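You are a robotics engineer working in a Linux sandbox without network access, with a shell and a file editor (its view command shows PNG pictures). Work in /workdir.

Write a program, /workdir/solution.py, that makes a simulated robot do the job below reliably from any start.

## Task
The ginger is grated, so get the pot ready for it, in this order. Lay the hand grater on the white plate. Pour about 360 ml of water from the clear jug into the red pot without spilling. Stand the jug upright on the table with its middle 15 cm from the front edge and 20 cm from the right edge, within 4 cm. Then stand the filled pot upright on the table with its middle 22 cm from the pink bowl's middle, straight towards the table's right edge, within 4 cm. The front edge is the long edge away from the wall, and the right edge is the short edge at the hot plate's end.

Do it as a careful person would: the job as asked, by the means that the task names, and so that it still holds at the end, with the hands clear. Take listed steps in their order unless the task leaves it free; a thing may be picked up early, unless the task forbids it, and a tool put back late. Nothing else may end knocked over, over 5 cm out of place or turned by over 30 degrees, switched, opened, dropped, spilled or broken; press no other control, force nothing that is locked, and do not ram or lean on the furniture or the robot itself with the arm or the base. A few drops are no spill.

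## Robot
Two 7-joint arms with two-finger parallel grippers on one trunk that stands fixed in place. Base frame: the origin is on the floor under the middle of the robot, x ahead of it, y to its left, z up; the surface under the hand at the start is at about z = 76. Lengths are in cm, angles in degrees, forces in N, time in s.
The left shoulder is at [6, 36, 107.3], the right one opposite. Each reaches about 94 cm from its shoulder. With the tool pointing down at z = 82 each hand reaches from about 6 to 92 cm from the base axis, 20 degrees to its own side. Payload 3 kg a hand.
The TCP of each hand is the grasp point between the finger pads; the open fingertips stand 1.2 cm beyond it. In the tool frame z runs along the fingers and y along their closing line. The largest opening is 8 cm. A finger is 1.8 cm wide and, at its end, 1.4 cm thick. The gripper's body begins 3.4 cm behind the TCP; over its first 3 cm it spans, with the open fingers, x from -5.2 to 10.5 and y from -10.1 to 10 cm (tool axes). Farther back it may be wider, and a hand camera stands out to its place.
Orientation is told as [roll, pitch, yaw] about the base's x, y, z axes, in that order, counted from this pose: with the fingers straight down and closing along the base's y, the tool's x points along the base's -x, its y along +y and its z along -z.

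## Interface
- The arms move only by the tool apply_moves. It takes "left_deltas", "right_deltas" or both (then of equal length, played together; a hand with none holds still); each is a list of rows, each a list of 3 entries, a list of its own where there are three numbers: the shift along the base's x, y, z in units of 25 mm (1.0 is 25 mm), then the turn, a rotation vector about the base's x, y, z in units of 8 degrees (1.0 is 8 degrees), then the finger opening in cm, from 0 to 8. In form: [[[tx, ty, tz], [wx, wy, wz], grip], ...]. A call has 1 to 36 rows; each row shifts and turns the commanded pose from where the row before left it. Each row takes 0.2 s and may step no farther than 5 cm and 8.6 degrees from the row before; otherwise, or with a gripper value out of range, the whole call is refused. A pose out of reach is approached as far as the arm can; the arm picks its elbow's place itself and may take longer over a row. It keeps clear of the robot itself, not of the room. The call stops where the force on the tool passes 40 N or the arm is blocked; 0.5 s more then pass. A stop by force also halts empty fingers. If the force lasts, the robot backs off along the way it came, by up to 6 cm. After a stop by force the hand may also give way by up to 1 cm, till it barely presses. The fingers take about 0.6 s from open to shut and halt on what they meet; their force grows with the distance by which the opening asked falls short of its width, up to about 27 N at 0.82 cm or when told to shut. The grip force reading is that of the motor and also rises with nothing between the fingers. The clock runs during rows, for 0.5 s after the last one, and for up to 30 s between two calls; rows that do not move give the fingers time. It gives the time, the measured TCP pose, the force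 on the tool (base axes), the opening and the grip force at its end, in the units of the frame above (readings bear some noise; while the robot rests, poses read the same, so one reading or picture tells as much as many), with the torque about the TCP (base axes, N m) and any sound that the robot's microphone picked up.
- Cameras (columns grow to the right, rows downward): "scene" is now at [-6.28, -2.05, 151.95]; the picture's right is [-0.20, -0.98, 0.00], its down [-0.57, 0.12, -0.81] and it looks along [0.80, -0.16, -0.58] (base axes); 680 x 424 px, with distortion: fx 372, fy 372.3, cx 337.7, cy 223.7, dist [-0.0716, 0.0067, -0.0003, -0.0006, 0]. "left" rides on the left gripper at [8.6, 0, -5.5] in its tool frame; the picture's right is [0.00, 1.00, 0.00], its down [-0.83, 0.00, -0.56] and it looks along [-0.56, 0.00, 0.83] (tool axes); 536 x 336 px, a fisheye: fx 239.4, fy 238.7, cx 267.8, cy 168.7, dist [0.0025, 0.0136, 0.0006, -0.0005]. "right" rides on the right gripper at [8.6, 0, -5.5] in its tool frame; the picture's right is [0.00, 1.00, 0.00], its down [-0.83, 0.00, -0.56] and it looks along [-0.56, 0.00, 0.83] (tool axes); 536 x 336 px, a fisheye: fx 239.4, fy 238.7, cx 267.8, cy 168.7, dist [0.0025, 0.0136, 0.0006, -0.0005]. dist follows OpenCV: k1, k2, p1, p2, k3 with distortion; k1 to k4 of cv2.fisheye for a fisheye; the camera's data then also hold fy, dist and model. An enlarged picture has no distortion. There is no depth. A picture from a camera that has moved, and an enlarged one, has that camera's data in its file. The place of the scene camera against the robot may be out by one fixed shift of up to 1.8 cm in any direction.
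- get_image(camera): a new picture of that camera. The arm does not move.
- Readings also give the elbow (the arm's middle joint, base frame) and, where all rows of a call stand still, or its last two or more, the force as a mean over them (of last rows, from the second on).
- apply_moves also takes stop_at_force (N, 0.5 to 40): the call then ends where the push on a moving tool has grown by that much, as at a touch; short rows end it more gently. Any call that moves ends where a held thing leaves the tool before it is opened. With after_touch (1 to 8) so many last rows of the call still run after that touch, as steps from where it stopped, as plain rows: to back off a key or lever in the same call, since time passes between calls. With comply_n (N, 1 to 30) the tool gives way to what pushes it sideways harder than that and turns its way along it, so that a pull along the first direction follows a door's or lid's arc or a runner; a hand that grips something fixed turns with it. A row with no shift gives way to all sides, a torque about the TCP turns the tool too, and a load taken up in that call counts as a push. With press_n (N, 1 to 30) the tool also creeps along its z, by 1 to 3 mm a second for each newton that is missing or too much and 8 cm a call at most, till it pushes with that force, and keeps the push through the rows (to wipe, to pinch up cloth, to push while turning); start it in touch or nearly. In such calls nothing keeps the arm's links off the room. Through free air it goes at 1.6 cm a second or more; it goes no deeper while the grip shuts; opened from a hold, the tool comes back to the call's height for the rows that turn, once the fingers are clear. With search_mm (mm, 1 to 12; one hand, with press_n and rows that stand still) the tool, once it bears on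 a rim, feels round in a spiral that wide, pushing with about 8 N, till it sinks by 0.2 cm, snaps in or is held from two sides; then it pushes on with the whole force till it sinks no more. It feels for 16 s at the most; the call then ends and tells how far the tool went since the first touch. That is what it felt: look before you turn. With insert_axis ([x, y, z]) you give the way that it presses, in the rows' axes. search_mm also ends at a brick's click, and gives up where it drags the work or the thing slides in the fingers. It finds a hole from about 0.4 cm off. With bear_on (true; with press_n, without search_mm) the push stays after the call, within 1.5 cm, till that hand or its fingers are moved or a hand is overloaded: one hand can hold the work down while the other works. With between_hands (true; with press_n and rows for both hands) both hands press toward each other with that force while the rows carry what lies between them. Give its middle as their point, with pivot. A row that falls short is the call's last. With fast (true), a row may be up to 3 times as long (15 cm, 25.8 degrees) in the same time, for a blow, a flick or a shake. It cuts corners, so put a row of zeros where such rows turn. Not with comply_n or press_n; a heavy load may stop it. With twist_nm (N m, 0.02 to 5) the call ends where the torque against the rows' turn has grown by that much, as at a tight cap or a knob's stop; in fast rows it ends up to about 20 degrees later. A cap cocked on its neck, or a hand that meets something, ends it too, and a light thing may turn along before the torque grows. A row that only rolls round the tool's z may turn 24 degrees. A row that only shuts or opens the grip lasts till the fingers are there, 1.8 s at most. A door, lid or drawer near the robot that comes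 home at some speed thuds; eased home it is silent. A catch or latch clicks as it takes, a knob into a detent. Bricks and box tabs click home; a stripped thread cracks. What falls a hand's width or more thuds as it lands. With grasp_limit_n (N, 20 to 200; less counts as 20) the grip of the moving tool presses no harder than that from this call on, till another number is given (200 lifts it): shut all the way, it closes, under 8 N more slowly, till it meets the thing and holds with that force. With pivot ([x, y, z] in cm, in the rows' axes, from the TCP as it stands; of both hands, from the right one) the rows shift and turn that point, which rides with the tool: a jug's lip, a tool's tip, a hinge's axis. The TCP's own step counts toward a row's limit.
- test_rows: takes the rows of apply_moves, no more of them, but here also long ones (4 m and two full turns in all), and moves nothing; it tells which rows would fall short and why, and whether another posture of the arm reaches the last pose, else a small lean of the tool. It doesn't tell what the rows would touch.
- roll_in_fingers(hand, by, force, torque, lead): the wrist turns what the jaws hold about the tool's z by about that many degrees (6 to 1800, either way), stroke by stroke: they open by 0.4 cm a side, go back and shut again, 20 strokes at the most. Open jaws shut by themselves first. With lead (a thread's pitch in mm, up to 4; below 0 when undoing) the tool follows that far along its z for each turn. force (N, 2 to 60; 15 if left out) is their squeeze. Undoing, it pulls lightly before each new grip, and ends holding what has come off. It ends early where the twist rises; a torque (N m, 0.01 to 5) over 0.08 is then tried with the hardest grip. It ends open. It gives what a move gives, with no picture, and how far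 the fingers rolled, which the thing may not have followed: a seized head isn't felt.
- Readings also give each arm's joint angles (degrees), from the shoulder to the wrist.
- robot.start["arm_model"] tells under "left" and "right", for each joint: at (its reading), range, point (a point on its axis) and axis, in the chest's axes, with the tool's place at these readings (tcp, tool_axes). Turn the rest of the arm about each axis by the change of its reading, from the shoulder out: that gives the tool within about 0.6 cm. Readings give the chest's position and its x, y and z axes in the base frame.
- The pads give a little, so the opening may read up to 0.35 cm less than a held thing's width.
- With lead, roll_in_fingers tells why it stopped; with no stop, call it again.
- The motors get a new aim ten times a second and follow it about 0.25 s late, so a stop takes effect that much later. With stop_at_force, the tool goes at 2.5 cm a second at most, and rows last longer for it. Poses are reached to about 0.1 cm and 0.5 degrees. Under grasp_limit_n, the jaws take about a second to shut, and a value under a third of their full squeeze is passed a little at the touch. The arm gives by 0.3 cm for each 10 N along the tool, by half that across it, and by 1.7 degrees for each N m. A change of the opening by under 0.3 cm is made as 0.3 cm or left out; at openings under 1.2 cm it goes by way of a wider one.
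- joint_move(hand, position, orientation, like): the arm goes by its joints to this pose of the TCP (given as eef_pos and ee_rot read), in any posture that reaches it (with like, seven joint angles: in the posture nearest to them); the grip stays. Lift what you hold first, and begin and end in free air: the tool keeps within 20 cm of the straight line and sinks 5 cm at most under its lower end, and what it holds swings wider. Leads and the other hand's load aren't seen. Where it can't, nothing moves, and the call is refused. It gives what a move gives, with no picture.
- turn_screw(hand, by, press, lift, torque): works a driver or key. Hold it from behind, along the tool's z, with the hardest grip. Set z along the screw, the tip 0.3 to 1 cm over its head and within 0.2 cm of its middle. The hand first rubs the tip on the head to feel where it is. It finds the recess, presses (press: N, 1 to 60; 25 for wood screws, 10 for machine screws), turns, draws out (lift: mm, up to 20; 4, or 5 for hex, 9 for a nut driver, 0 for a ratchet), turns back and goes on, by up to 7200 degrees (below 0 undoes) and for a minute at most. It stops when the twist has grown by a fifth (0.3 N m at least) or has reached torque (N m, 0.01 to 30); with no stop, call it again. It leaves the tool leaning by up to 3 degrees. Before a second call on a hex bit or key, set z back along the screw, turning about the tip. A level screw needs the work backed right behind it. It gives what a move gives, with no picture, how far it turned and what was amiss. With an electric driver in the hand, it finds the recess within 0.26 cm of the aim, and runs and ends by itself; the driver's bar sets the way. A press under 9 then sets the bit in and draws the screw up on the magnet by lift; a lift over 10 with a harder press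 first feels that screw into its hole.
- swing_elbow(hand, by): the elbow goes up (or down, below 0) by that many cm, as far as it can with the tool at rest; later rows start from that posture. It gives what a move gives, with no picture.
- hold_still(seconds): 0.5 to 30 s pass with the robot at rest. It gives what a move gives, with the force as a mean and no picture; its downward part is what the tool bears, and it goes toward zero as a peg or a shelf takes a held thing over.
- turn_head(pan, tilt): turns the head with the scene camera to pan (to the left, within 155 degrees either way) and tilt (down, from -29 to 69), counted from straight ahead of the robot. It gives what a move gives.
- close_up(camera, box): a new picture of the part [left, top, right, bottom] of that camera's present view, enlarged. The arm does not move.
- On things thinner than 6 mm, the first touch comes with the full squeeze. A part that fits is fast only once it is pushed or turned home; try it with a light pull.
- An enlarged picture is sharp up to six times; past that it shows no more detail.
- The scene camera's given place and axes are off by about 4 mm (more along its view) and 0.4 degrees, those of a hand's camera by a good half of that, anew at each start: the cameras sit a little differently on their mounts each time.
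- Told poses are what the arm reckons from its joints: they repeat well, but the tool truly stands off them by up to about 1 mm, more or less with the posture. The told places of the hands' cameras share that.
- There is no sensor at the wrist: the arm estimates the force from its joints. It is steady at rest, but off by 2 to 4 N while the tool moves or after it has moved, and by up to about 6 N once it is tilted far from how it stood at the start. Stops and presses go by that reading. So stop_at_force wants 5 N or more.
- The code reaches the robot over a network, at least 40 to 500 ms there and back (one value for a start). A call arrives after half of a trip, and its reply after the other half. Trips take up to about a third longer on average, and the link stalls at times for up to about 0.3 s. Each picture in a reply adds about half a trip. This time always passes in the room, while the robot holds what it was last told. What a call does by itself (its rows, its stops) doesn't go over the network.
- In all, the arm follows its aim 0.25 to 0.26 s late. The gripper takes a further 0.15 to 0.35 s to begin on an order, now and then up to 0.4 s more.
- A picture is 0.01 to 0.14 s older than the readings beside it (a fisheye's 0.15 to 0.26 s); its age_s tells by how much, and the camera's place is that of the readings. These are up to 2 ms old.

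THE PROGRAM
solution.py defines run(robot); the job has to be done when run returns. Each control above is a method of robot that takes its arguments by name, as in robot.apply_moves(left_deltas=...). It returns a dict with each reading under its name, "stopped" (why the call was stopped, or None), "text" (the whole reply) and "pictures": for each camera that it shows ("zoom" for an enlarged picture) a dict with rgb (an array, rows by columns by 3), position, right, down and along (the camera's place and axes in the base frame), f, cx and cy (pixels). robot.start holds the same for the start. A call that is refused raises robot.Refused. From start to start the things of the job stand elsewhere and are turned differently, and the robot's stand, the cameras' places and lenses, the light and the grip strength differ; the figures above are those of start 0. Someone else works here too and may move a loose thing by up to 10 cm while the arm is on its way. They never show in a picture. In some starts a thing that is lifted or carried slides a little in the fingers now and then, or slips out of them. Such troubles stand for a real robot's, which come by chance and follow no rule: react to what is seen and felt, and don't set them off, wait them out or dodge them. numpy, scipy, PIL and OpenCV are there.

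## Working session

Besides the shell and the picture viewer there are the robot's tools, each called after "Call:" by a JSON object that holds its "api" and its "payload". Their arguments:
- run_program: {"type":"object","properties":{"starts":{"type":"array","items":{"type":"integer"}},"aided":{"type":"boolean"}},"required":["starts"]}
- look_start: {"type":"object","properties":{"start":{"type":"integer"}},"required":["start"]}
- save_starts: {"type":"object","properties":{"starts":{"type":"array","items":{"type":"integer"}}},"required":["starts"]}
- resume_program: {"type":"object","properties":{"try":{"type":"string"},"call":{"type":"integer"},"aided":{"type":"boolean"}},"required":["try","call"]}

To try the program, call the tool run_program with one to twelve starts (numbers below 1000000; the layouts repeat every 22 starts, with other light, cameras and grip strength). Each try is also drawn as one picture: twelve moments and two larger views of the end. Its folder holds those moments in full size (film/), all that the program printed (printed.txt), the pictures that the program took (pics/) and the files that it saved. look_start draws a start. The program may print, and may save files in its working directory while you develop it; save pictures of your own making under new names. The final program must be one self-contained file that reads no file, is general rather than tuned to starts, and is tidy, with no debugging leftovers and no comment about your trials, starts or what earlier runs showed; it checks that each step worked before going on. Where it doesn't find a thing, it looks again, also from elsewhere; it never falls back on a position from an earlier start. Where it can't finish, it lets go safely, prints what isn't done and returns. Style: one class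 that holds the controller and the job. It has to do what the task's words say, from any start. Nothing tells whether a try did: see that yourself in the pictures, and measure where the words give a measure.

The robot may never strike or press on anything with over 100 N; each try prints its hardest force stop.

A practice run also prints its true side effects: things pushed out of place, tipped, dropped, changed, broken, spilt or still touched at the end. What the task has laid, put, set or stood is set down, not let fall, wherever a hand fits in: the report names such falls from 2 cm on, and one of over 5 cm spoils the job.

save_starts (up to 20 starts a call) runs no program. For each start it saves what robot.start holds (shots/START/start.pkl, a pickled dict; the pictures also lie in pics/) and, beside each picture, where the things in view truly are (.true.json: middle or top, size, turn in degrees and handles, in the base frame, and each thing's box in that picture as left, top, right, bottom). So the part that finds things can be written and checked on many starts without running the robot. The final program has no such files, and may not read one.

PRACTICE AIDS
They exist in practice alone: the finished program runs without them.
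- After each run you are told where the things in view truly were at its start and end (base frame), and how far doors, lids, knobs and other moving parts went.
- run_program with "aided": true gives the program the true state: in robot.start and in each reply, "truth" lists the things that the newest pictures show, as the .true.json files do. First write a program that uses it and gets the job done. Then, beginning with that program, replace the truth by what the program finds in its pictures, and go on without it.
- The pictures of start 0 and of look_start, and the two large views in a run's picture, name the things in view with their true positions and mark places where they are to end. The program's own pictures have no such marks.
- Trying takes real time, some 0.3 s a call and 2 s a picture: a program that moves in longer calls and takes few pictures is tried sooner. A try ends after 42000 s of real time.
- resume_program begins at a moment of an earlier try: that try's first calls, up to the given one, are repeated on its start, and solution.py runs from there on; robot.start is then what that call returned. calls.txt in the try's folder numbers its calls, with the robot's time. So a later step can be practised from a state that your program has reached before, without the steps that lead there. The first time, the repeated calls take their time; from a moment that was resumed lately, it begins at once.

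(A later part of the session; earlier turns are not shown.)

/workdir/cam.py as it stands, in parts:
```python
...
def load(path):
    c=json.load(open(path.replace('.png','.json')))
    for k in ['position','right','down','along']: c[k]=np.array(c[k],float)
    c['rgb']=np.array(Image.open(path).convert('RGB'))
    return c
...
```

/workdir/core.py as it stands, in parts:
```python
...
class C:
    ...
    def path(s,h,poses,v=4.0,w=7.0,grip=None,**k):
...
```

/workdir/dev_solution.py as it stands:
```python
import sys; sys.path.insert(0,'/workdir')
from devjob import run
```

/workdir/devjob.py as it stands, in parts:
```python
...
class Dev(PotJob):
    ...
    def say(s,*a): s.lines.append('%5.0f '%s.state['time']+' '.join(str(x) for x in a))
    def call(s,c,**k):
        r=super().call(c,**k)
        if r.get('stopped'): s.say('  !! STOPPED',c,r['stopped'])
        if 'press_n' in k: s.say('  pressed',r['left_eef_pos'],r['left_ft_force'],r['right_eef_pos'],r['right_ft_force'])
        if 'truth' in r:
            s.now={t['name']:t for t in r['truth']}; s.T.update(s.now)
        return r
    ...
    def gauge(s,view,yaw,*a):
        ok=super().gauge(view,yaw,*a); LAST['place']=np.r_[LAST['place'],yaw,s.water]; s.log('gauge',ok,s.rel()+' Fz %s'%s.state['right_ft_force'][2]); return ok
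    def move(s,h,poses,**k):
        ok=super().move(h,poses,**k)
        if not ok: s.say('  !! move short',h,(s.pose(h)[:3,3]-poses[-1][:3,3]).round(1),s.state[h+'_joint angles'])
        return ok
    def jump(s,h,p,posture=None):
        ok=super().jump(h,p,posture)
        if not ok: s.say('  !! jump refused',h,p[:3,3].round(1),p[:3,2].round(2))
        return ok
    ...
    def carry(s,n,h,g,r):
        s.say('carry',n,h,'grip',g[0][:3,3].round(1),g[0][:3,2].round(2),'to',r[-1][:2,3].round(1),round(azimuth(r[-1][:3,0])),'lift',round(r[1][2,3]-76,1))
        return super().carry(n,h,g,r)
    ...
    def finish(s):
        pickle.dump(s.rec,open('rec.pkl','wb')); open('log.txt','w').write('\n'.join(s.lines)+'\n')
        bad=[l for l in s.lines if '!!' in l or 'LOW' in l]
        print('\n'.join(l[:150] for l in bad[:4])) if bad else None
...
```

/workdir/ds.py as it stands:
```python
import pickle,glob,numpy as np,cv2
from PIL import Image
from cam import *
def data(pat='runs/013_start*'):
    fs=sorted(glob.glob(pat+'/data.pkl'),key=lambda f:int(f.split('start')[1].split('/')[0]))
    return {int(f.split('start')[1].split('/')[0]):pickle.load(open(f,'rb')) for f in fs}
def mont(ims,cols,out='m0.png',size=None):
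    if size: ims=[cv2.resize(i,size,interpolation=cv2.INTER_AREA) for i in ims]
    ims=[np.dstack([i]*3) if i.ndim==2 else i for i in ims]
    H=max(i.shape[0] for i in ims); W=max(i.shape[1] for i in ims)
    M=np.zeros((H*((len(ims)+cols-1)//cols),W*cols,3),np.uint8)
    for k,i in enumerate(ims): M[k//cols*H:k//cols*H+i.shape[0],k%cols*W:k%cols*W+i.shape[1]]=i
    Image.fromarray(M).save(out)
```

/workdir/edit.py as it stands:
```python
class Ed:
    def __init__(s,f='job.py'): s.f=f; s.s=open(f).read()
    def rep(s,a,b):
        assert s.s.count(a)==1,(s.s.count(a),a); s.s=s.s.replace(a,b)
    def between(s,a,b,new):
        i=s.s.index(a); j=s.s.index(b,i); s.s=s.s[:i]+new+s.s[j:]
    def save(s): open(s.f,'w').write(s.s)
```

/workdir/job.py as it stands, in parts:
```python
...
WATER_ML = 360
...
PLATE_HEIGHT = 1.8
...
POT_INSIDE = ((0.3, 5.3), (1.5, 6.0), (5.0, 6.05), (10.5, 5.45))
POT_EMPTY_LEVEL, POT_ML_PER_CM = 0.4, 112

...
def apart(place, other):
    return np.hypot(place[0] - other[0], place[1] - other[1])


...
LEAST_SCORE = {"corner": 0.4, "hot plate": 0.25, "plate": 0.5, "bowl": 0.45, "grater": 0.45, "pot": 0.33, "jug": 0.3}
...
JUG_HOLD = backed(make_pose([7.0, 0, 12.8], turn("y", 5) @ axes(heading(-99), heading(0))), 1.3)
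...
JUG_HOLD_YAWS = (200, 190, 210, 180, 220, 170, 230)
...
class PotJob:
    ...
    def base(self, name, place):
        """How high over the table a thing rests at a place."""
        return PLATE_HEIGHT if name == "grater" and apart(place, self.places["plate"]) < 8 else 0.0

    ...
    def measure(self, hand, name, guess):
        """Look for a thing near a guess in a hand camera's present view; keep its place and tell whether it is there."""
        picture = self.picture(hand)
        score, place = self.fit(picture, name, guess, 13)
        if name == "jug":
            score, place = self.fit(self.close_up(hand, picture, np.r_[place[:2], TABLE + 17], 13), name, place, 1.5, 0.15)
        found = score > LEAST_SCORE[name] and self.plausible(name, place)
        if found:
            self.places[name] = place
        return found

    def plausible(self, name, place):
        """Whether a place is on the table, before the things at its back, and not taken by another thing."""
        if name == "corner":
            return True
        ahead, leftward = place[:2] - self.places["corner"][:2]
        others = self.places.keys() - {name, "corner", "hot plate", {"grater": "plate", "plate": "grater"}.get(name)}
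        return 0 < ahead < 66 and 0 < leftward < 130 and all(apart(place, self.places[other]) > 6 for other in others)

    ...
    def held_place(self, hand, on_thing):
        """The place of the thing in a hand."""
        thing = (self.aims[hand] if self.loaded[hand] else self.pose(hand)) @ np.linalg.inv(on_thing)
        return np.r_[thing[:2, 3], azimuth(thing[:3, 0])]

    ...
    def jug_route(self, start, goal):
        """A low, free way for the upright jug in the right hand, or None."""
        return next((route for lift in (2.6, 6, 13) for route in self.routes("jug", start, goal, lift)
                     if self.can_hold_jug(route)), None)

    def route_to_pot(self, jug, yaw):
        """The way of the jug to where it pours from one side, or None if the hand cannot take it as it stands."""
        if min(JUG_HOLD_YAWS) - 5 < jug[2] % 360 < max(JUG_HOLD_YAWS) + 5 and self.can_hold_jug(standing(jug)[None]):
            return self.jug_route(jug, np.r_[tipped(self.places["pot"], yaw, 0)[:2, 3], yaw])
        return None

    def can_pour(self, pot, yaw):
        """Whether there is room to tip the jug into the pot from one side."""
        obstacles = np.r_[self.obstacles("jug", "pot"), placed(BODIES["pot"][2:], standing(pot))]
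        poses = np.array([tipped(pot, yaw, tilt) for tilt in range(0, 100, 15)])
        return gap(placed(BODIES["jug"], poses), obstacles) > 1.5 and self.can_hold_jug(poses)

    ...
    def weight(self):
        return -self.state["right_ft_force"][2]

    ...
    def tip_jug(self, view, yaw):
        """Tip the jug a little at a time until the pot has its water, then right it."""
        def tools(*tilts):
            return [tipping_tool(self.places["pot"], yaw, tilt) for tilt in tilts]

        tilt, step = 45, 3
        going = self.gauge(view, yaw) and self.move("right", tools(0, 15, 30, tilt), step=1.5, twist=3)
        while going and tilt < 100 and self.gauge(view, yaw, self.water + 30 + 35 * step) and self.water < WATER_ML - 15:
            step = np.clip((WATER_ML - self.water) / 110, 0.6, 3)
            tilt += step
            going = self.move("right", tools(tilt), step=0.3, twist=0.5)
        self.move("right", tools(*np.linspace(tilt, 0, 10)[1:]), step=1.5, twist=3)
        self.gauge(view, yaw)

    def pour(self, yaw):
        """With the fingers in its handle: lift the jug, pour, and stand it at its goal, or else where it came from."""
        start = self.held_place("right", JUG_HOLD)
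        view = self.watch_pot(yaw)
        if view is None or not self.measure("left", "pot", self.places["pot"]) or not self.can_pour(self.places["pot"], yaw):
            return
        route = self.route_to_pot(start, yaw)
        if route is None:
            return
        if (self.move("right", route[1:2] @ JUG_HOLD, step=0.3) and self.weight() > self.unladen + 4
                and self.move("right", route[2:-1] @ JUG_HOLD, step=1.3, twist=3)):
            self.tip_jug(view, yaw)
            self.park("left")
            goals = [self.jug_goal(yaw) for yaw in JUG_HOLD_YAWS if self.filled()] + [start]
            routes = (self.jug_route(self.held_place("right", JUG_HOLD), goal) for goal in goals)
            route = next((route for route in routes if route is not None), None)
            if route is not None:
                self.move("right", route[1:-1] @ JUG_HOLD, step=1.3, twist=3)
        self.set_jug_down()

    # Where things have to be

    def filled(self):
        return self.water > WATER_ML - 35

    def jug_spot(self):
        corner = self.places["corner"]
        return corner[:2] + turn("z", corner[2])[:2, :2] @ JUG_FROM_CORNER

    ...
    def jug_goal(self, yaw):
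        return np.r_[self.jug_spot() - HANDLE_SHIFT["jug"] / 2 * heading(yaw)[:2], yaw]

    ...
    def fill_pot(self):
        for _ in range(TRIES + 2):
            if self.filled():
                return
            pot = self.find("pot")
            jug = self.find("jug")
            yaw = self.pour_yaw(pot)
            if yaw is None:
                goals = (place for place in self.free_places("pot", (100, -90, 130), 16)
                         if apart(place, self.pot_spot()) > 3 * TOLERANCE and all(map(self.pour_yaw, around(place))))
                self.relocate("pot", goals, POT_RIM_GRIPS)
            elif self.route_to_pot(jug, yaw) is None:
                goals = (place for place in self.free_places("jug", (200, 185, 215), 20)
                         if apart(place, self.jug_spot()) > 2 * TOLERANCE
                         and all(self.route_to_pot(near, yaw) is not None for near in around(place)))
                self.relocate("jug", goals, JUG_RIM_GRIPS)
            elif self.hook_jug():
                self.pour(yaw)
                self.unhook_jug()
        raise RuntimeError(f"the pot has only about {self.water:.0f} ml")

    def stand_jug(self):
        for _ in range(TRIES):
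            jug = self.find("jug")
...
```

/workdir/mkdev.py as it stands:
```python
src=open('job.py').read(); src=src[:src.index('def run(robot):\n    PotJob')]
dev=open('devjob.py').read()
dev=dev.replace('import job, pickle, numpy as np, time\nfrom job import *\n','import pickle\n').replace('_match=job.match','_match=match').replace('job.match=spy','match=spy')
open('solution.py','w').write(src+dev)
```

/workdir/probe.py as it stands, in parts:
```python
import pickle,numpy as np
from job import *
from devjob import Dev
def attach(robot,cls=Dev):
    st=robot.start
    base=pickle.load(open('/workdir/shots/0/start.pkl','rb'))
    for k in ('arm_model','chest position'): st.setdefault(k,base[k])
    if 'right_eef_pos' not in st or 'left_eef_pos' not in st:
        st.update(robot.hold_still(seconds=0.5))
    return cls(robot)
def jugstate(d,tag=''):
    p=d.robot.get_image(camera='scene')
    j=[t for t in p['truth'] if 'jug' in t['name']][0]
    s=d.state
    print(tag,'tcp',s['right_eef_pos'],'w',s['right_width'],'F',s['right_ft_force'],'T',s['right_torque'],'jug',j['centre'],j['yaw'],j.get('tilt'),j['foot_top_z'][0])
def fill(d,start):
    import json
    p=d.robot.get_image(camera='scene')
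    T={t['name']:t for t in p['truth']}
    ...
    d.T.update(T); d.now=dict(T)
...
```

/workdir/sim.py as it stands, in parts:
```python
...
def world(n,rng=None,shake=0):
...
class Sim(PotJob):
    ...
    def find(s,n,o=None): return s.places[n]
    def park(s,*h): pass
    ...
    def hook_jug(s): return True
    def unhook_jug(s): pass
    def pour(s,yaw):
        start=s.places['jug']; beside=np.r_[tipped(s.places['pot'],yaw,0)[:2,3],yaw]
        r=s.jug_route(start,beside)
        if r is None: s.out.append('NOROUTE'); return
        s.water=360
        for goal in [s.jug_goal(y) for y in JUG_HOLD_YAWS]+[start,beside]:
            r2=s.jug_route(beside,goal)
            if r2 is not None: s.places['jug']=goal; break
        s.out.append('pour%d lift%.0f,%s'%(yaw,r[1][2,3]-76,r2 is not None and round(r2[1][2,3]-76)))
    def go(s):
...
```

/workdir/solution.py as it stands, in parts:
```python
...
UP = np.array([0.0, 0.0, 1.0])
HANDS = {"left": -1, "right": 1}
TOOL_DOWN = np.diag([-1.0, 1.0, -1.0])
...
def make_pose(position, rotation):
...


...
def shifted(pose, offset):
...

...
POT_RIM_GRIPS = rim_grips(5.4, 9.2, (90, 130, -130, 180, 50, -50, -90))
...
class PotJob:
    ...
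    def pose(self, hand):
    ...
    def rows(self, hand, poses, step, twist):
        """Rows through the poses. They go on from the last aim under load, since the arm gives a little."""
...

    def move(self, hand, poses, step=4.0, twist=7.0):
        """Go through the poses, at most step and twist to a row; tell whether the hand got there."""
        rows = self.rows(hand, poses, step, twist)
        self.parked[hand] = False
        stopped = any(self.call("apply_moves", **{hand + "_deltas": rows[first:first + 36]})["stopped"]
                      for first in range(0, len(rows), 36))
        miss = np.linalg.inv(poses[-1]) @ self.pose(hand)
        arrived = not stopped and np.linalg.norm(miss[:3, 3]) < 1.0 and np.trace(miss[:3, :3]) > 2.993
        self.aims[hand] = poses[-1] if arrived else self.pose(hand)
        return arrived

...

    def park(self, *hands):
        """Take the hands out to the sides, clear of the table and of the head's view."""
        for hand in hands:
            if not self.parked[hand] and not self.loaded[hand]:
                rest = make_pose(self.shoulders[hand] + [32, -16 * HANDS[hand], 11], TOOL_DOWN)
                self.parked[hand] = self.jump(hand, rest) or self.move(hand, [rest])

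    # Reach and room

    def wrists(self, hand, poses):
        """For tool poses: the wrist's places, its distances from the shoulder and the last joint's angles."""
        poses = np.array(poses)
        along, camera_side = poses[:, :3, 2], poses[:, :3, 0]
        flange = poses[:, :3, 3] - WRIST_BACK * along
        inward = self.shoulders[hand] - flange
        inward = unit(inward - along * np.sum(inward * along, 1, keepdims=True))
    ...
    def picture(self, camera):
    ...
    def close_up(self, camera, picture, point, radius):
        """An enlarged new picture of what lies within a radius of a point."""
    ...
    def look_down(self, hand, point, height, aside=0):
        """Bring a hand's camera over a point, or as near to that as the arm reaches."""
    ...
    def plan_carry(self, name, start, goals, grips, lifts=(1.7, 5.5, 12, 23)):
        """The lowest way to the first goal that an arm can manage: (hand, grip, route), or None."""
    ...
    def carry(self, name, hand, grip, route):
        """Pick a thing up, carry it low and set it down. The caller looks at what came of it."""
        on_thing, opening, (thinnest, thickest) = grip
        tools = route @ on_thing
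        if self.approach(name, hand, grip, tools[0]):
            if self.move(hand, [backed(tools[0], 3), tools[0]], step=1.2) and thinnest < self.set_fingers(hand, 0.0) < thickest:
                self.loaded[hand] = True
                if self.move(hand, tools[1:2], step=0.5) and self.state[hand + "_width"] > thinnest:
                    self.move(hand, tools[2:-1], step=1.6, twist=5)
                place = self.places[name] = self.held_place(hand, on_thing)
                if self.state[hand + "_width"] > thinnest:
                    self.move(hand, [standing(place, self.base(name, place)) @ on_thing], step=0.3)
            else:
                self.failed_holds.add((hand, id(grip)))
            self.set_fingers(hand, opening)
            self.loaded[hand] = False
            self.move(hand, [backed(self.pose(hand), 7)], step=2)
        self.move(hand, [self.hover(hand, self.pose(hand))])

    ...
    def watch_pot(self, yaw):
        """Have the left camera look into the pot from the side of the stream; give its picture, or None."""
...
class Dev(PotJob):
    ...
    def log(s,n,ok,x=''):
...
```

```bash
cd /workdir; echo == 144; grep -v gauge runs/029_start144/log.txt | cut -c1-150 | sed -n '7,22p;36,70p'; echo == 147; grep -v gauge runs/029_start147/log.txt | cut -c1-150 | tail -16;  echo == 135; grep -v gauge runs/029_start135/log.txt | cut -c1-150 | tail -20
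```

```text
== 144
   39   see jug 0.28 [111.7  52.6  81.5] err None left LOW 
   43   see jug 0.17 [ 86.5  27.8 328. ] err None left LOW 
   47   see jug 0.33 [ 58.7 -19.9 273.5] err None left  
   47 slide grater left press [6.  0.  2.6] [-0.17 -0.3  -0.94] to [83.2 20.9] 152
   55   unmoved grater True [0.64, 0.64] true shift None 
   58   fingers left 8.0 cmd 0.0 -> 0.0 F [1.1, 1.0, 3.5]
   64   pressed [78.02, 23.78, 77.98] [3.8, 3.0, 9.4] [38.02, -52.03, 118.31] [2.7, 0.3, 0.8]
   71   see plate 0.95 [60.2 18.3  0. ] err None left  
   74   see grater 0.74 [ 83.4  21.  152.5] err None left  
   74 carry grater left grip [-1.8  0.   1.6] [-0.21  0.   -0.98] to [60.2 18.3] 152 lift 3.5
   84   unmoved grater True [0.66, 0.66] true shift None 
   88   fingers left 4.38 cmd 0.0 -> 2.5 F [0.4, 0.6, 1.1]
   98   fingers left 2.5 cmd 4.4 -> 4.4 F [-0.1, -0.2, 2.4]
  105   see plate 0.81 [60.1 18.4  0. ] err None left  
  107   see grater 0.70 [ 60.2  18.5 153.5] err None left  
  116   see pot 0.66 [ 68.5  -4.  357.5] err None right  
  261   after -0.3
  262   fingers right 3.58 cmd 3.6 -> 3.58 F [-1.1, 0.2, 0.4]
  274   see jug 0.37 [ 64.2 -34.2 200. ] err None left  
  279   see bowl 0.91 [90.1 40.6  0. ] err None left  
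  289   see pot 0.68 [ 68.5  -4.  357.5] err None right  
  289 carry pot right grip [0.  5.4 9.2] [-0. -0. -1.] to [68.5 -4. ] 170 lift 1.7
  300   unmoved pot True [0.26, 0.29] true shift None 
  305   fingers right 3.98 cmd 0.0 -> 0.55 F [2.5, -2.6, 1.3]
  318   fingers right 0.53 cmd 4.0 -> 4.03 F [1.3, -0.7, 0.9]
  329   see bowl 0.92 [90.  40.6  0. ] err None left  
  337   see pot 0.55 [ 68.5  -3.9 168. ] err None right  
  337 carry pot left grip [8.8 0.  8.7] [-0.44  0.   -0.9 ] to [93.  19.4] 180 lift 1.7
  337   !! jump refused right [ 38.  -52.  118.3] [ 0.  0. -1.]
  342   !! move short right [16.1 27.6 -6.9] [-71.5, 98.8, 119.9, 131.8, -77.4, 92.9, -208.7]
  349   unmoved pot True [0.39, 0.39] true shift None 
  353   fingers left 6.0 cmd 0.0 -> 2.55 F [-1.6, 2.3, 5.8]
  366   fingers left 2.55 cmd 6.0 -> 5.95 F [1.9, 1.3, 3.1]
  377   see bowl 0.91 [90.  40.6  0. ] err None left  
  380   see pot 0.67 [ 93.6  19.4 180. ] err None left  
== 147
  278   see bowl 0.80 [82.1 34.7  0. ] err None left  
  287   see pot 0.68 [ 78.1 -14.1 165. ] err None right  
  287 carry pot left grip [8.8 0.  8.7] [-0.44  0.   -0.9 ] to [85.1 13.5] 180 lift 1.7
  299   unmoved pot True [0.6, 0.6] true shift None 
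  304   fingers left 6.0 cmd 0.0 -> 2.55 F [-0.5, -2.0, 0.4]
  313   !! move short left [-0.1 -0.1  1.3] [3.3, 42.1, 14.9, 97.8, -46.0, 20.6, -127.1]
  316   fingers left 2.6 cmd 6.0 -> 6.05 F [0.3, -0.8, -0.1]
  317   !! move short left [-0.1 -0.  -1.5] [1.1, 32.4, 17.8, 106.3, -43.9, 22.8, -127.3]
  321   see bowl 0.81 [82.1 34.7  0. ] err None left  
  322   see pot 0.73 [ 84.2  11.9 169. ] err None left  
  322 carry pot left grip [8.8 0.  8.7] [-0.44  0.   -0.9 ] to [85.1 13.5] 180 lift 1.7
  329   unmoved pot True [0.54, 0.54] true shift None 
  334   fingers left 6.05 cmd 0.0 -> 2.55 F [-0.4, -0.6, 2.4]
  341   fingers left 2.55 cmd 6.0 -> 5.95 F [-0.3, -0.3, 1.5]
  347   see bowl 0.78 [82.1 34.6  0. ] err None left  
  349   see pot 0.73 [ 85.1  13.5 180. ] err None left  
== 135
  214   fingers right 3.58 cmd 3.6 -> 3.58 F [-0.4, 0.9, 0.4]
  225   see jug 0.41 [ 54.2 -34.8 199.5] err None left  
  230   see bowl 0.90 [88.6 26.   0. ] err None left  
  233   see pot 0.51 [ 71.9   3.7 283. ] err None left  
  233 carry pot left grip [0.  5.4 9.2] [-0. -0. -1.] to [71.9  3.7] 170 lift 1.7
  241   unmoved pot False [0.15, 0.26] true shift None !!
  247   see bowl 0.91 [88.6 25.8  0. ] err None left  
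  249   see pot 0.52 [ 71.9   3.7 283. ] err None left  
  249 carry pot left grip [0.  5.4 9.2] [-0. -0. -1.] to [71.9  3.7] 170 lift 1.7
  257   unmoved pot True [0.16, 0.25] true shift None 
  262   fingers left 3.98 cmd 0.0 -> 0.54 F [-1.9, 0.0, 0.0]
  272   fingers left 0.54 cmd 4.0 -> 4.03 F [-1.2, -0.2, 0.3]
  278   see bowl 0.91 [88.6 25.9  0. ] err None left  
  281   see pot 0.57 [ 72.4   3.7 169.5] err None left  
  281 carry pot left grip [8.8 0.  8.7] [-0.44  0.   -0.9 ] to [91.4  4.7] 180 lift 1.7
  286   unmoved pot True [0.38, 0.38] true shift None 
  291   fingers left 6.05 cmd 0.0 -> 2.53 F [-0.2, -1.4, 1.1]
  301   fingers left 2.53 cmd 6.0 -> 6.02 F [0.1, -0.6, 1.1]
  305   see bowl 0.92 [88.6 26.   0. ] err None left  
  307   see pot 0.59 [ 91.5   4.7 179.5] err None left  
```

View /workdir/runs/029_start144/film.png

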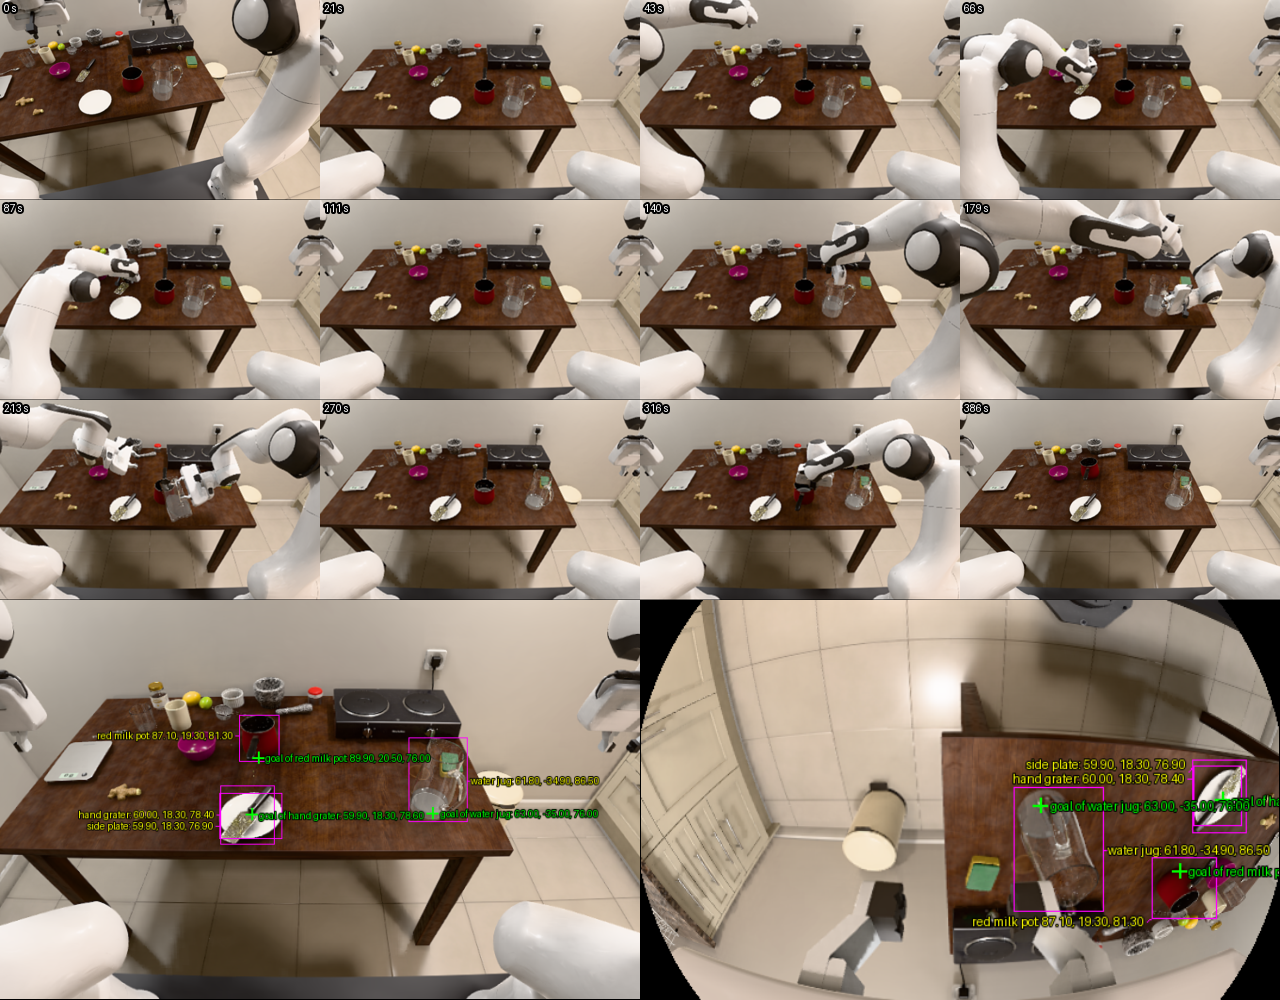

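```bash
cd /workdir && python - <<'EOF'
from edit import Ed
e=Ed()
e.rep('''    def move(self, hand, poses, step=4.0, twist=7.0):''','''    def move(self, hand, poses, step=4.0, twist=7.0, **options):''')
e.rep('''        stopped = any(self.call("apply_moves", **{hand + "_deltas": rows[first:first + 36]})["stopped"]''','''        stopped = any(self.call("apply_moves", **{hand + "_deltas": rows[first:first + 36]}, **options)["stopped"]''')
e.rep('''self.base(name, place)) @ on_thing], step=0.3)''','''self.base(name, place)) @ on_thing], step=0.3, stop_at_force=20)''')
e.between('''        for hand in hands:
            if not self.parked''','''    # Reach and room''','''        for hand in hands:
            rest = make_pose(self.shoulders[hand] + [32, -16 * HANDS[hand], 11], TOOL_DOWN)
            for _ in range(3):
                if self.parked[hand] or self.loaded[hand]:
                    break
                self.parked[hand] = self.jump(hand, rest)
                if not self.parked[hand]:
                    self.move(hand, [shifted(self.pose(hand), (rest - self.pose(hand))[:3, 3] / 3 + 3 * UP)])

''')
e.save()
d=Ed('devjob.py')
d.rep('''        r=super().call(c,**k)
''','''        try: r=super().call(c,**k)
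        except s.robot.Refused as x: s.say('  refused',str(x)[:200]); raise
        if c=='joint_move' and (abs(r[k['hand']+'_joint angles'][2])>45): s.say('  !! odd posture',k['hand'],r[k['hand']+'_joint angles'],np.round(k['like']))
        if 'stop_at_force' in k: s.say('  set down',r['left_ft_force'],r['right_ft_force'])
''')
d.save()
open('solution.py','w').write('''import sys; sys.path.insert(0,'/workdir')
from probe import *
import cv2
class P(Dev):
    def base(s,n,p): return 2.3 if n=='pot' and p[1]>70 else super().base(n,p)
def run(robot):
    d=attach(robot,P)
    try:
        d.park(*HANDS); d.call('turn_head',pan=0,tilt=46); fill(d,0)
        d.places['corner']=np.array([18.,-55,0]); d.places['hot plate']=np.array([69.3,-7.5,0])
        d.find('pot')
        d.park('right')
        for yaw in (200,):
            v=d.watch_pot(yaw); d.gauge(v,yaw); print('gauge',d.water)
        goals=[np.array([61.,85,y]) for y in (-90,-60,-120,180,90,0)]
        plan=d.plan_carry('pot',d.places['pot'],goals,POT_RIM_GRIPS,lifts=(12,))
        d.carry('pot',*plan)
        d.park('left')
        d.call('hold_still',seconds=2)
        d.call('turn_head',pan=50,tilt=40)
        p=d.picture('scene'); z=d.close_up('scene',p,np.array([55,86,79.]),18)
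        cv2.imwrite('scale_head.png',z['rgb'][...,::-1])
        d.look_down('left',np.array([48,86,78.]),28,8); p=d.picture('left'); z=d.close_up('left',p,np.array([51,86,78.]),12)
        cv2.imwrite('scale.png',z['rgb'][...,::-1])
    finally: d.finish()
''')
EOF
tail -3 runs/028_start127/calls.txt; head -6 runs/028_start127/calls.txt; grep gauge runs/028_start127/log.txt | tail -3 | cut -c1-90; python - <<'EOF'
import sys; sys.path.insert(0,'/workdir')
from sim import *
class P(Sim):
    def base(s,n,p): return 2.3 if n=='pot' and p[1]>70 else super().base(n,p)
for end in (0,1):
    s=P(world(17))
    if end: s.go()
    goals=[np.array([61.,85,y]) for y in (-90,-60,-120,180,90,0)]
    p=s.plan_carry('pot',s.places['pot'],goals,POT_RIM_GRIPS,lifts=(12,)); print(p and (p[0],p[1][0][:3,3],p[2][-1][:3,3]))
EOF
```

```text
168 317.9 s joint_move
169 317.9 s get_image
170 323.3 s joint_move
1 2.4 s joint_move
2 4.3 s joint_move
3 5.4 s turn_head
4 5.5 s get_image
5 7.1 s joint_move
6 7.2 s get_image
  195   see gauge 0.38 [ 58.7 -14.5 263.  210.  341.6] err None  Fz -8.1  
  196   see gauge 0.40 [ 58.7 -14.5 263.  210.  383.6] err None  Fz -8.2  
  205   see gauge 0.41 [ 58.7 -14.6 263.  210.  372.4] err None  Fz -7.9  
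('left', array([3.30654636e-16, 5.40000000e+00, 9.20000000e+00]), array([61. , 85. , 78.3]))
('left', array([3.30654636e-16, 5.40000000e+00, 9.20000000e+00]), array([61. , 85. , 78.3]))
```

Call:
{"api": "resume_program", "payload": {"try": "028_start127", "call": 2, "aided": true}}

```text
start 127: the program ran to its end; ended at 80 s after 32 calls; force stops 0; side effects: none; picture: runs/030_start127/film.png
truly, at the start (base frame, cm): hand grater middle [71.4, 7.5, 76.9], turned -146.0 degrees; side plate middle [39.1, 34.1, 76.9], turned 152.0 degrees; water jug middle [30.8, -28.5, 86.5], turned -62.0 degrees; red milk pot middle [57.7, -20.7, 81.3], turned -98.0 degrees; dark wooden table top [60.5, 20.0, 76.0], turned -90.0 degrees; right hot plate heat dial middle [67.8, -42.0, 80.3], turned to 210.0 degrees (shut 210.0, open 0.0); pink plastic bowl middle [61.4, 29.4, 79.0], turned -90.0 degrees; left hot plate heat dial middle [67.8, -19.0, 80.3], turned to 210.0 degrees (shut 210.0, open 0.0); sponge middle [52.5, -46.0, 77.6]
truly, at the end (base frame, cm): hand grater middle [71.4, 7.5, 76.9], turned -146.0 degrees; side plate middle [39.1, 34.1, 76.9], turned 152.0 degrees; water jug middle [30.8, -28.5, 86.5], turned -62.0 degrees; red milk pot middle [60.7, 78.9, 83.1], turned -93.0 degrees; dark wooden table top [60.5, 20.0, 76.0], turned -90.0 degrees; kitchen scale tare button middle [47.7, 77.0, 77.9], slid to -0.0 (shut 0.0, open 0.2); kitchen scale middle [56.0, 83.0, 76.9], turned -87.0 degrees; ginger root middle [40.1, 60.1, 77.1], turned -90.0 degrees; ginger piece middle [30.3, 50.1, 77.0], turned -90.0 degrees; teaspoon middle [73.5, 80.0, 76.7], turned -82.0 degrees; tumbler middle [77.0, 66.0, 80.6], turned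 -90.0 degrees; sponge middle [52.5, -46.0, 77.6]
truly, parts that move: right hot plate heat dial turns from 210 (shut) to 0 (open) degrees: 210 at the start, 210 to 210 on the way, 210 at the end; left hot plate heat dial turns from 210 (shut) to 0 (open) degrees: 210 at the start, 210 to 210 on the way, 210 at the end; dial turns from 0 (shut) to 355 (open) degrees: 0 at the start, 0 to 0 on the way, 0 at the end; kitchen scale tare button slides from 0 (shut) to 2 (open) mm: -0 at the start, -0 to -0 on the way, -0 at the end
dict_keys(['corner', 'hot plate', 'plate', 'grater', 'pot', 'jug'])
gauge 0.0
   11   !! odd posture right [76.0, -22.3, -57.4, 144.3, -49.5, 19.4, -144.4] [  22.   10.    0.   95.    0.   80. -180.]
   20   !! odd posture left [-52.3, 61.8, 88.3, 131.6, -131.3, 22.4, -93.0] [  38.   10.    0.   95.    0.   80. -193.]
   80   !! odd posture left [41.9, -47.8, -97.7, 137.5, -130.2, 30.3, -88.8] [ -50.   10.    0.   95.    0.   80. -180.]
```

Call:
{"api": "resume_program", "payload": {"try": "028_start127", "call": 170, "aided": true}}

```text
start 127: the program ran to its end; ended at 400 s after 31 calls; force stops 0; side effects: none; picture: runs/031_start127/film.png
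truly, at the start (base frame, cm): hand grater middle [71.4, 7.5, 76.9], turned -146.0 degrees; side plate middle [39.1, 34.1, 76.9], turned 152.0 degrees; water jug middle [30.8, -28.5, 86.5], turned -62.0 degrees; red milk pot middle [57.7, -20.7, 81.3], turned -98.0 degrees; dark wooden table top [60.5, 20.0, 76.0], turned -90.0 degrees; right hot plate heat dial middle [67.8, -42.0, 80.3], turned to 210.0 degrees (shut 210.0, open 0.0); pink plastic bowl middle [61.4, 29.4, 79.0], turned -90.0 degrees; left hot plate heat dial middle [67.8, -19.0, 80.3], turned to 210.0 degrees (shut 210.0, open 0.0); sponge middle [52.5, -46.0, 77.6]
truly, at the end (base frame, cm): hand grater middle [38.8, 33.8, 78.4], turned -145.0 degrees; side plate middle [39.1, 34.1, 76.9], turned 152.0 degrees; water jug middle [30.9, -35.3, 86.5], turned -162.0 degrees; red milk pot middle [60.9, 79.3, 83.1], turned -90.0 degrees; dark wooden table top [60.5, 20.0, 76.0], turned -90.0 degrees; kitchen scale tare button middle [47.7, 77.0, 77.9], slid to -0.0 (shut 0.0, open 0.2); kitchen scale middle [56.0, 83.0, 76.9], turned -87.0 degrees; ginger root middle [40.1, 60.1, 77.1], turned -90.0 degrees; ginger piece middle [30.3, 50.1, 77.0], turned -90.0 degrees; teaspoon middle [73.5, 80.0, 76.7], turned -82.0 degrees; tumbler middle [77.0, 66.0, 80.6], turned -90.0 degrees; sponge middle [52.5, -46.0, 77.6]
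truly, parts that move: right hot plate heat dial turns from 210 (shut) to 0 (open) degrees: 210 at the start, 210 to 210 on the way, 210 at the end; left hot plate heat dial turns from 210 (shut) to 0 (open) degrees: 210 at the start, 210 to 210 on the way, 210 at the end; dial turns from 0 (shut) to 355 (open) degrees: 0 at the start, 0 to 0 on the way, 0 at the end; kitchen scale tare button slides from 0 (shut) to 2 (open) mm: -0 at the start, -0 to -0 on the way, -0 at the end
dict_keys(['corner', 'hot plate', 'plate', 'grater', 'pot', 'jug'])
gauge 375.20000000000033
  400   !! odd posture left [41.9, -47.8, -97.6, 137.6, -130.5, 30.5, -88.7] [ -50.   10.    0.   95.    0.   80. -180.]
```

```bash
cd /workdir; ls -d runs/03*; for d in runs/03*; do cat $d/log.txt | cut -c1-160; done; python - <<'EOF'
import glob,cv2,numpy as np
from ds import mont
ims=[cv2.imread(f)[...,::-1] for d in sorted(glob.glob('runs/03*')) for f in sorted(glob.glob(d+'/scale*.png'))]
mont(ims,2,'v.png',(450,450))
EOF
```

```text
runs/030_start127
runs/031_start127
   11   !! odd posture right [76.0, -22.3, -57.4, 144.3, -49.5, 19.4, -144.4] [  22.   10.    0.   95.    0.   80. -180.]
   11   see pot 0.62 [ 58.5 -14.4 262.5] err [-0.1  0.1  0.5] right  
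   20   !! odd posture left [-52.3, 61.8, 88.3, 131.6, -131.3, 22.4, -93.0] [  38.   10.    0.   95.    0.   80. -193.]
   20   see gauge 0.42 [ 58.7 -14.5 262.5 200.    0. ] err [ 0.1 -0.   0.5] w8.00 tilt 0 sag -91 rel(9.1 -31.3 25.5) yaw 123 Fz 1.4  
   20 carry pot left grip [0.  5.4 9.2] [-0. -0. -1.] to [61. 85.] -90 lift 14.3
   28   unmoved pot True [0.41, 0.41] true shift 0.1 
   33   fingers left 4.0 cmd 0.0 -> 0.55 F [-1.5, 0.8, 1.2]
   62   set down [-2.8, 1.1, -0.3] [-0.6, 0.6, 0.9]
   64   set down [-2.4, -0.3, -1.8] [-0.7, 0.5, 0.8]
   65   fingers left 0.55 cmd 4.0 -> 4.03 F [-1.5, 0.7, -0.1]
   80   !! odd posture left [41.9, -47.8, -97.7, 137.5, -130.2, 30.3, -88.8] [ -50.   10.    0.   95.    0.   80. -180.]
  331   see pot 0.77 [ 65.1   8.5 179.5] err [ 0.1  0.1 -0.5] left  
  338   see gauge 0.40 [ 65.1   8.3 179.5 200.  375.2] err [ 0.1 -0.1 -0.5] w3.65 tilt 0 sag -91 rel(8.4 -31.2 18.8) yaw 23 Fz 1.1  
  338 carry pot left grip [0.  5.4 9.2] [-0. -0. -1.] to [61. 85.] -90 lift 14.3
  347   unmoved pot True [0.31, 0.36] true shift 0.1 
  352   fingers left 3.97 cmd 0.0 -> 0.58 F [0.1, 2.0, -1.2]
  381   set down [-3.2, 1.1, -4.3] [-0.9, 0.7, 1.5]
  382   set down [1.7, -0.4, -1.9] [-0.9, 0.5, 1.4]
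  385   fingers left 0.58 cmd 4.0 -> 3.97 F [-1.5, -0.3, 1.2]
  400   !! odd posture left [41.9, -47.8, -97.6, 137.6, -130.5, 30.5, -88.7] [ -50.   10.    0.   95.    0.   80. -180.]
```

View /workdir/v.png

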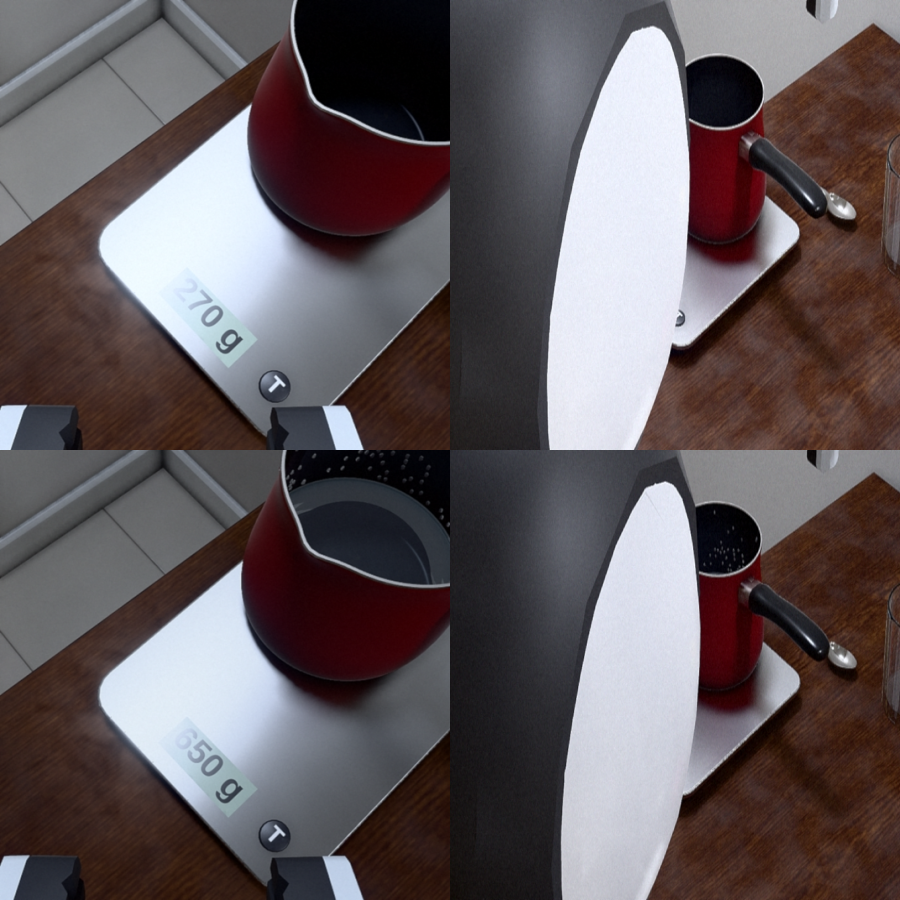

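```bash
cd /workdir && python - <<'EOF'
from edit import Ed
e=Ed()
e.rep('POT_EMPTY_LEVEL, POT_ML_PER_CM = 0.4, 112','POT_EMPTY_LEVEL, POT_ML_PER_CM = 0.4, 114')
e.rep('''        """How high over the table a thing rests at a place."""
        return PLATE_HEIGHT if name == "grater" and apart(place, self.places["plate"]) < 8 else 0.0''','''        """How high over the table a thing rests at a place: the grater may lie on the plate or across its rim."""
        return PLATE_HEIGHT if name == "grater" and apart(place, self.places["plate"]) < 11 else 0.0''')
e.rep('''        found = score > LEAST_SCORE[name] and self.plausible(name, place)
''','''        as_before = name in self.places and apart(place, self.places[name]) < 1.5
        found = score > LEAST_SCORE[name] * (0.8 if as_before else 1) and self.plausible(name, place)
''')
e.rep('''        """Whether a place is on the table, before the things at its back, and not taken by another thing."""''','''        """Whether a place is on the table, before the mugs and jars at its back, and not taken by another thing."""''')
e.rep('''        return 0 < ahead < 66 and 0 < leftward < 130 and all(apart(place, self.places[other]) > 6 for other in others)''','''        return (0 < ahead < (52 if name == "jug" else 66) and 0 < leftward < 130
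                and all(apart(place, self.places[other]) > 6 for other in others))''')
e.between('''        tilt, step = 45, 3
''','''    # Where things have to be''','''        tilt, step = 45, 3
        if not self.gauge(view, yaw):
            return
        try:
            going = self.move("right", tools(0, 15, 30, tilt), step=1.5, twist=3)
            while going and tilt < 100 and self.gauge(view, yaw, self.water + 30 + 35 * step) and self.water < WATER_ML - 15:
                step = np.clip((WATER_ML - self.water) / 110, 0.6, 3)
                tilt += step
                going = self.move("right", tools(tilt), step=0.3, twist=0.5)
        finally:
            self.move("right", tools(*np.linspace(tilt, 0, 10)[1:]), step=1.5, twist=3)
        self.gauge(view, yaw)

    def bear_jug(self, route):
        """Take the jug along a route without setting it down; tell whether it hung on the fingers all the way."""
        return (self.move("right", route[1:2] @ JUG_HOLD, step=0.3) and self.weight() > self.unladen + 2.5
                and self.move("right", route[2:-1] @ JUG_HOLD, step=1.3, twist=3) and self.weight() > self.unladen + 2.5)

    def pour(self, yaw):
        """With the fingers in its handle: lift the jug, pour, and bring it over its goal, or else back where it was."""
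        start = self.held_place("right", JUG_HOLD)
        view = self.watch_pot(yaw)
        if view is None or not self.measure("left", "pot", self.places["pot"]) or not self.can_pour(self.places["pot"], yaw):
            return
        route = self.route_to_pot(start, yaw)
        if route is None or not self.bear_jug(route):
            return
        self.tip_jug(view, yaw)
        self.park("left")
        goals = [self.jug_goal(yaw) for yaw in JUG_HOLD_YAWS if self.filled()] + [start]
        routes = (self.jug_route(self.held_place("right", JUG_HOLD), goal) for goal in goals)
        route = next((route for route in routes if route is not None), None)
        if route is not None:
            self.move("right", route[1:-1] @ JUG_HOLD, step=1.3, twist=3)

''')
e.rep('''                self.pour(yaw)
                self.unhook_jug()
''','''                try:
                    self.pour(yaw)
                finally:
                    self.set_jug_down()
                    self.unhook_jug()
''')
e.save()
s=Ed('sim.py')
s.rep('''    def unhook_jug(s): pass
''','''    def unhook_jug(s): pass
    def set_jug_down(s): pass
    def jump(s,*a): return True
    def picture(s,c): return 1
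''')
s.rep('''        r=s.jug_route(start,beside)
''','''        r=s.route_to_pot(start,yaw)
        if s.watch_pot(yaw) is None: s.out.append('NOVIEW'); return
''')
s.save()
EOF
python sim.py | cut -c1-170 | grep -c "FAIL\|NOROUTE\|NOVIEW"; python ev5.py 2>&1 | head -5 | cut -c1-200
python - <<'EOF'
import re,glob,pickle,numpy as np
sc={}
for f in sorted(glob.glob('/workdir/runs/02[689]*/rec.pkl')):
    for x in pickle.load(open(f,'rb')): sc.setdefault(x['name'],[]).append(round(x['score'],2))
for k,v in sc.items(): print(k,len(v),sorted(v)[:14])
for f in sorted(glob.glob('/workdir/runs/02[89]*/log.txt')):
    t=open(f).read(); m=re.search(r'setdown unladen (\S+) now (\S+)\n.*after (\S+)',t); g=re.findall(r'see gauge .*?(\S+) *\] err.*Fz (\S+)',t)
    if m: print(f[-20:-8],'unladen',m[1],'first gauge Fz',g[0][1],'before setdown',m[2],'after',m[3],'n gauges',len(g),'last',[a for a,b in g[-5:]])
EOF
```

```text
0
0 grater 0.85 true 1.00 moved3 0.66 | 0 jug 0.37 true 1.00 moved3 0.50 | 0 pot 0.42 true 0.99 moved3 0.59 | 0 pot 0.60 true 1.00 moved3 0.59 | 1 grater 0.69 true 1.00 moved3 0.40 | 1 pot 0.56 true 1.0
corner 25 [0.56, 0.61, 0.62, 0.62, 0.65, 0.65, 0.66, 0.66, 0.67, 0.68, 0.68, 0.7, 0.7, 0.71]
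pot 178 [0.26, 0.26, 0.26, 0.27, 0.28, 0.28, 0.29, 0.3, 0.3, 0.3, 0.3, 0.31, 0.31, 0.33]
hot plate 25 [0.72, 0.72, 0.73, 0.74, 0.75, 0.75, 0.76, 0.76, 0.76, 0.76, 0.76, 0.77, 0.78, 0.78]
jug 145 [0.17, 0.18, 0.2, 0.21, 0.21, 0.21, 0.22, 0.24, 0.25, 0.26, 0.26, 0.26, 0.27, 0.27]
bowl 87 [0.78, 0.79, 0.8, 0.81, 0.83, 0.84, 0.86, 0.87, 0.87, 0.87, 0.87, 0.87, 0.87, 0.87]
plate 58 [0.77, 0.78, 0.79, 0.79, 0.79, 0.8, 0.8, 0.8, 0.8, 0.8, 0.8, 0.8, 0.81, 0.81]
grater 67 [0.47, 0.47, 0.51, 0.51, 0.54, 0.59, 0.6, 0.61, 0.61, 0.61, 0.62, 0.63, 0.63, 0.63]
gauge 367 [0.18, 0.19, 0.19, 0.21, 0.21, 0.21, 0.21, 0.22, 0.23, 0.23, 0.23, 0.23, 0.23, 0.23]
028_start111 unladen -2.5 first gauge Fz -11.7 before setdown 4.6 after -1.1 n gauges 21 last ['299.6', '333.2', '319.2', '362.6', '358.4']
028_start112 unladen -3.1 first gauge Fz -10.3 before setdown 6.1 after -3.2 n gauges 24 last ['301.', '322.', '340.2', '373.8', '369.6']
028_start115 unladen -0.8 first gauge Fz -10.8 before setdown 7.2 after -3.8 n gauges 25 last ['330.4', '308.', '340.2', '361.2', '366.8']
028_start127 unladen -2.2 first gauge Fz -11.5 before setdown 8.5 after -1.6 n gauges 21 last ['288.4', '333.2', '341.6', '383.6', '372.4']
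029_start133 unladen 2.0 first gauge Fz -13.9 before setdown 10.3 after 2.1 n gauges 22 last ['296.8', '334.6', '319.2', '370.2', '369.6']
029_start135 unladen 0.9 first gauge Fz -12.7 before setdown 9.7 after -0.4 n gauges 22 last ['308.', '337.4', '341.6', '375.2', '375.2']
029_start138 unladen -1.2 first gauge Fz -12.1 before setdown 7.5 after -1.7 n gauges 22 last ['268.8', '299.6', '344.4', '355.6', '364.']
029_start141 unladen 2.8 first gauge Fz -14.7 before setdown 12.2 after 1.2 n gauges 22 last ['313.6', '338.8', '341.6', '368.2', '351.4']
029_start144 unladen -1.0 first gauge Fz -14.5 before setdown 11.3 after -0.3 n gauges 20 last ['268.8', '294.', '322.', '355.6', '355.6']
029_start147 unladen 2.1 first gauge Fz -15.7 before setdown 12.7 after 1.1 n gauges 19 last ['246.4', '294.', '305.2', '347.2', '341.6']
```

```bash
cd /workdir && cp job.py job_032.py && cp job.py solution.py && python -c "import solution" && grep -n "import\|open(\|print" solution.py && awk 'length>128' solution.py | wc -l
```

```text
6:import itertools
8:import cv2
9:import numpy as np
10:from scipy.spatial.transform import Rotation
454:    def in_the_open(self, place):
467:        return [place for place in places if (apart(place, here) < 1 or self.in_the_open(place))
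597:            if (not bend or self.in_the_open(route[len(route) // 2, :2, 3])) and self.route_clear(name, route):
932:                print(f"Not done: {', '.join(title for title, _ in steps[index:])} ({trouble}).")
935:            print(f"Done: about {self.water:.0f} ml poured.")
0
```

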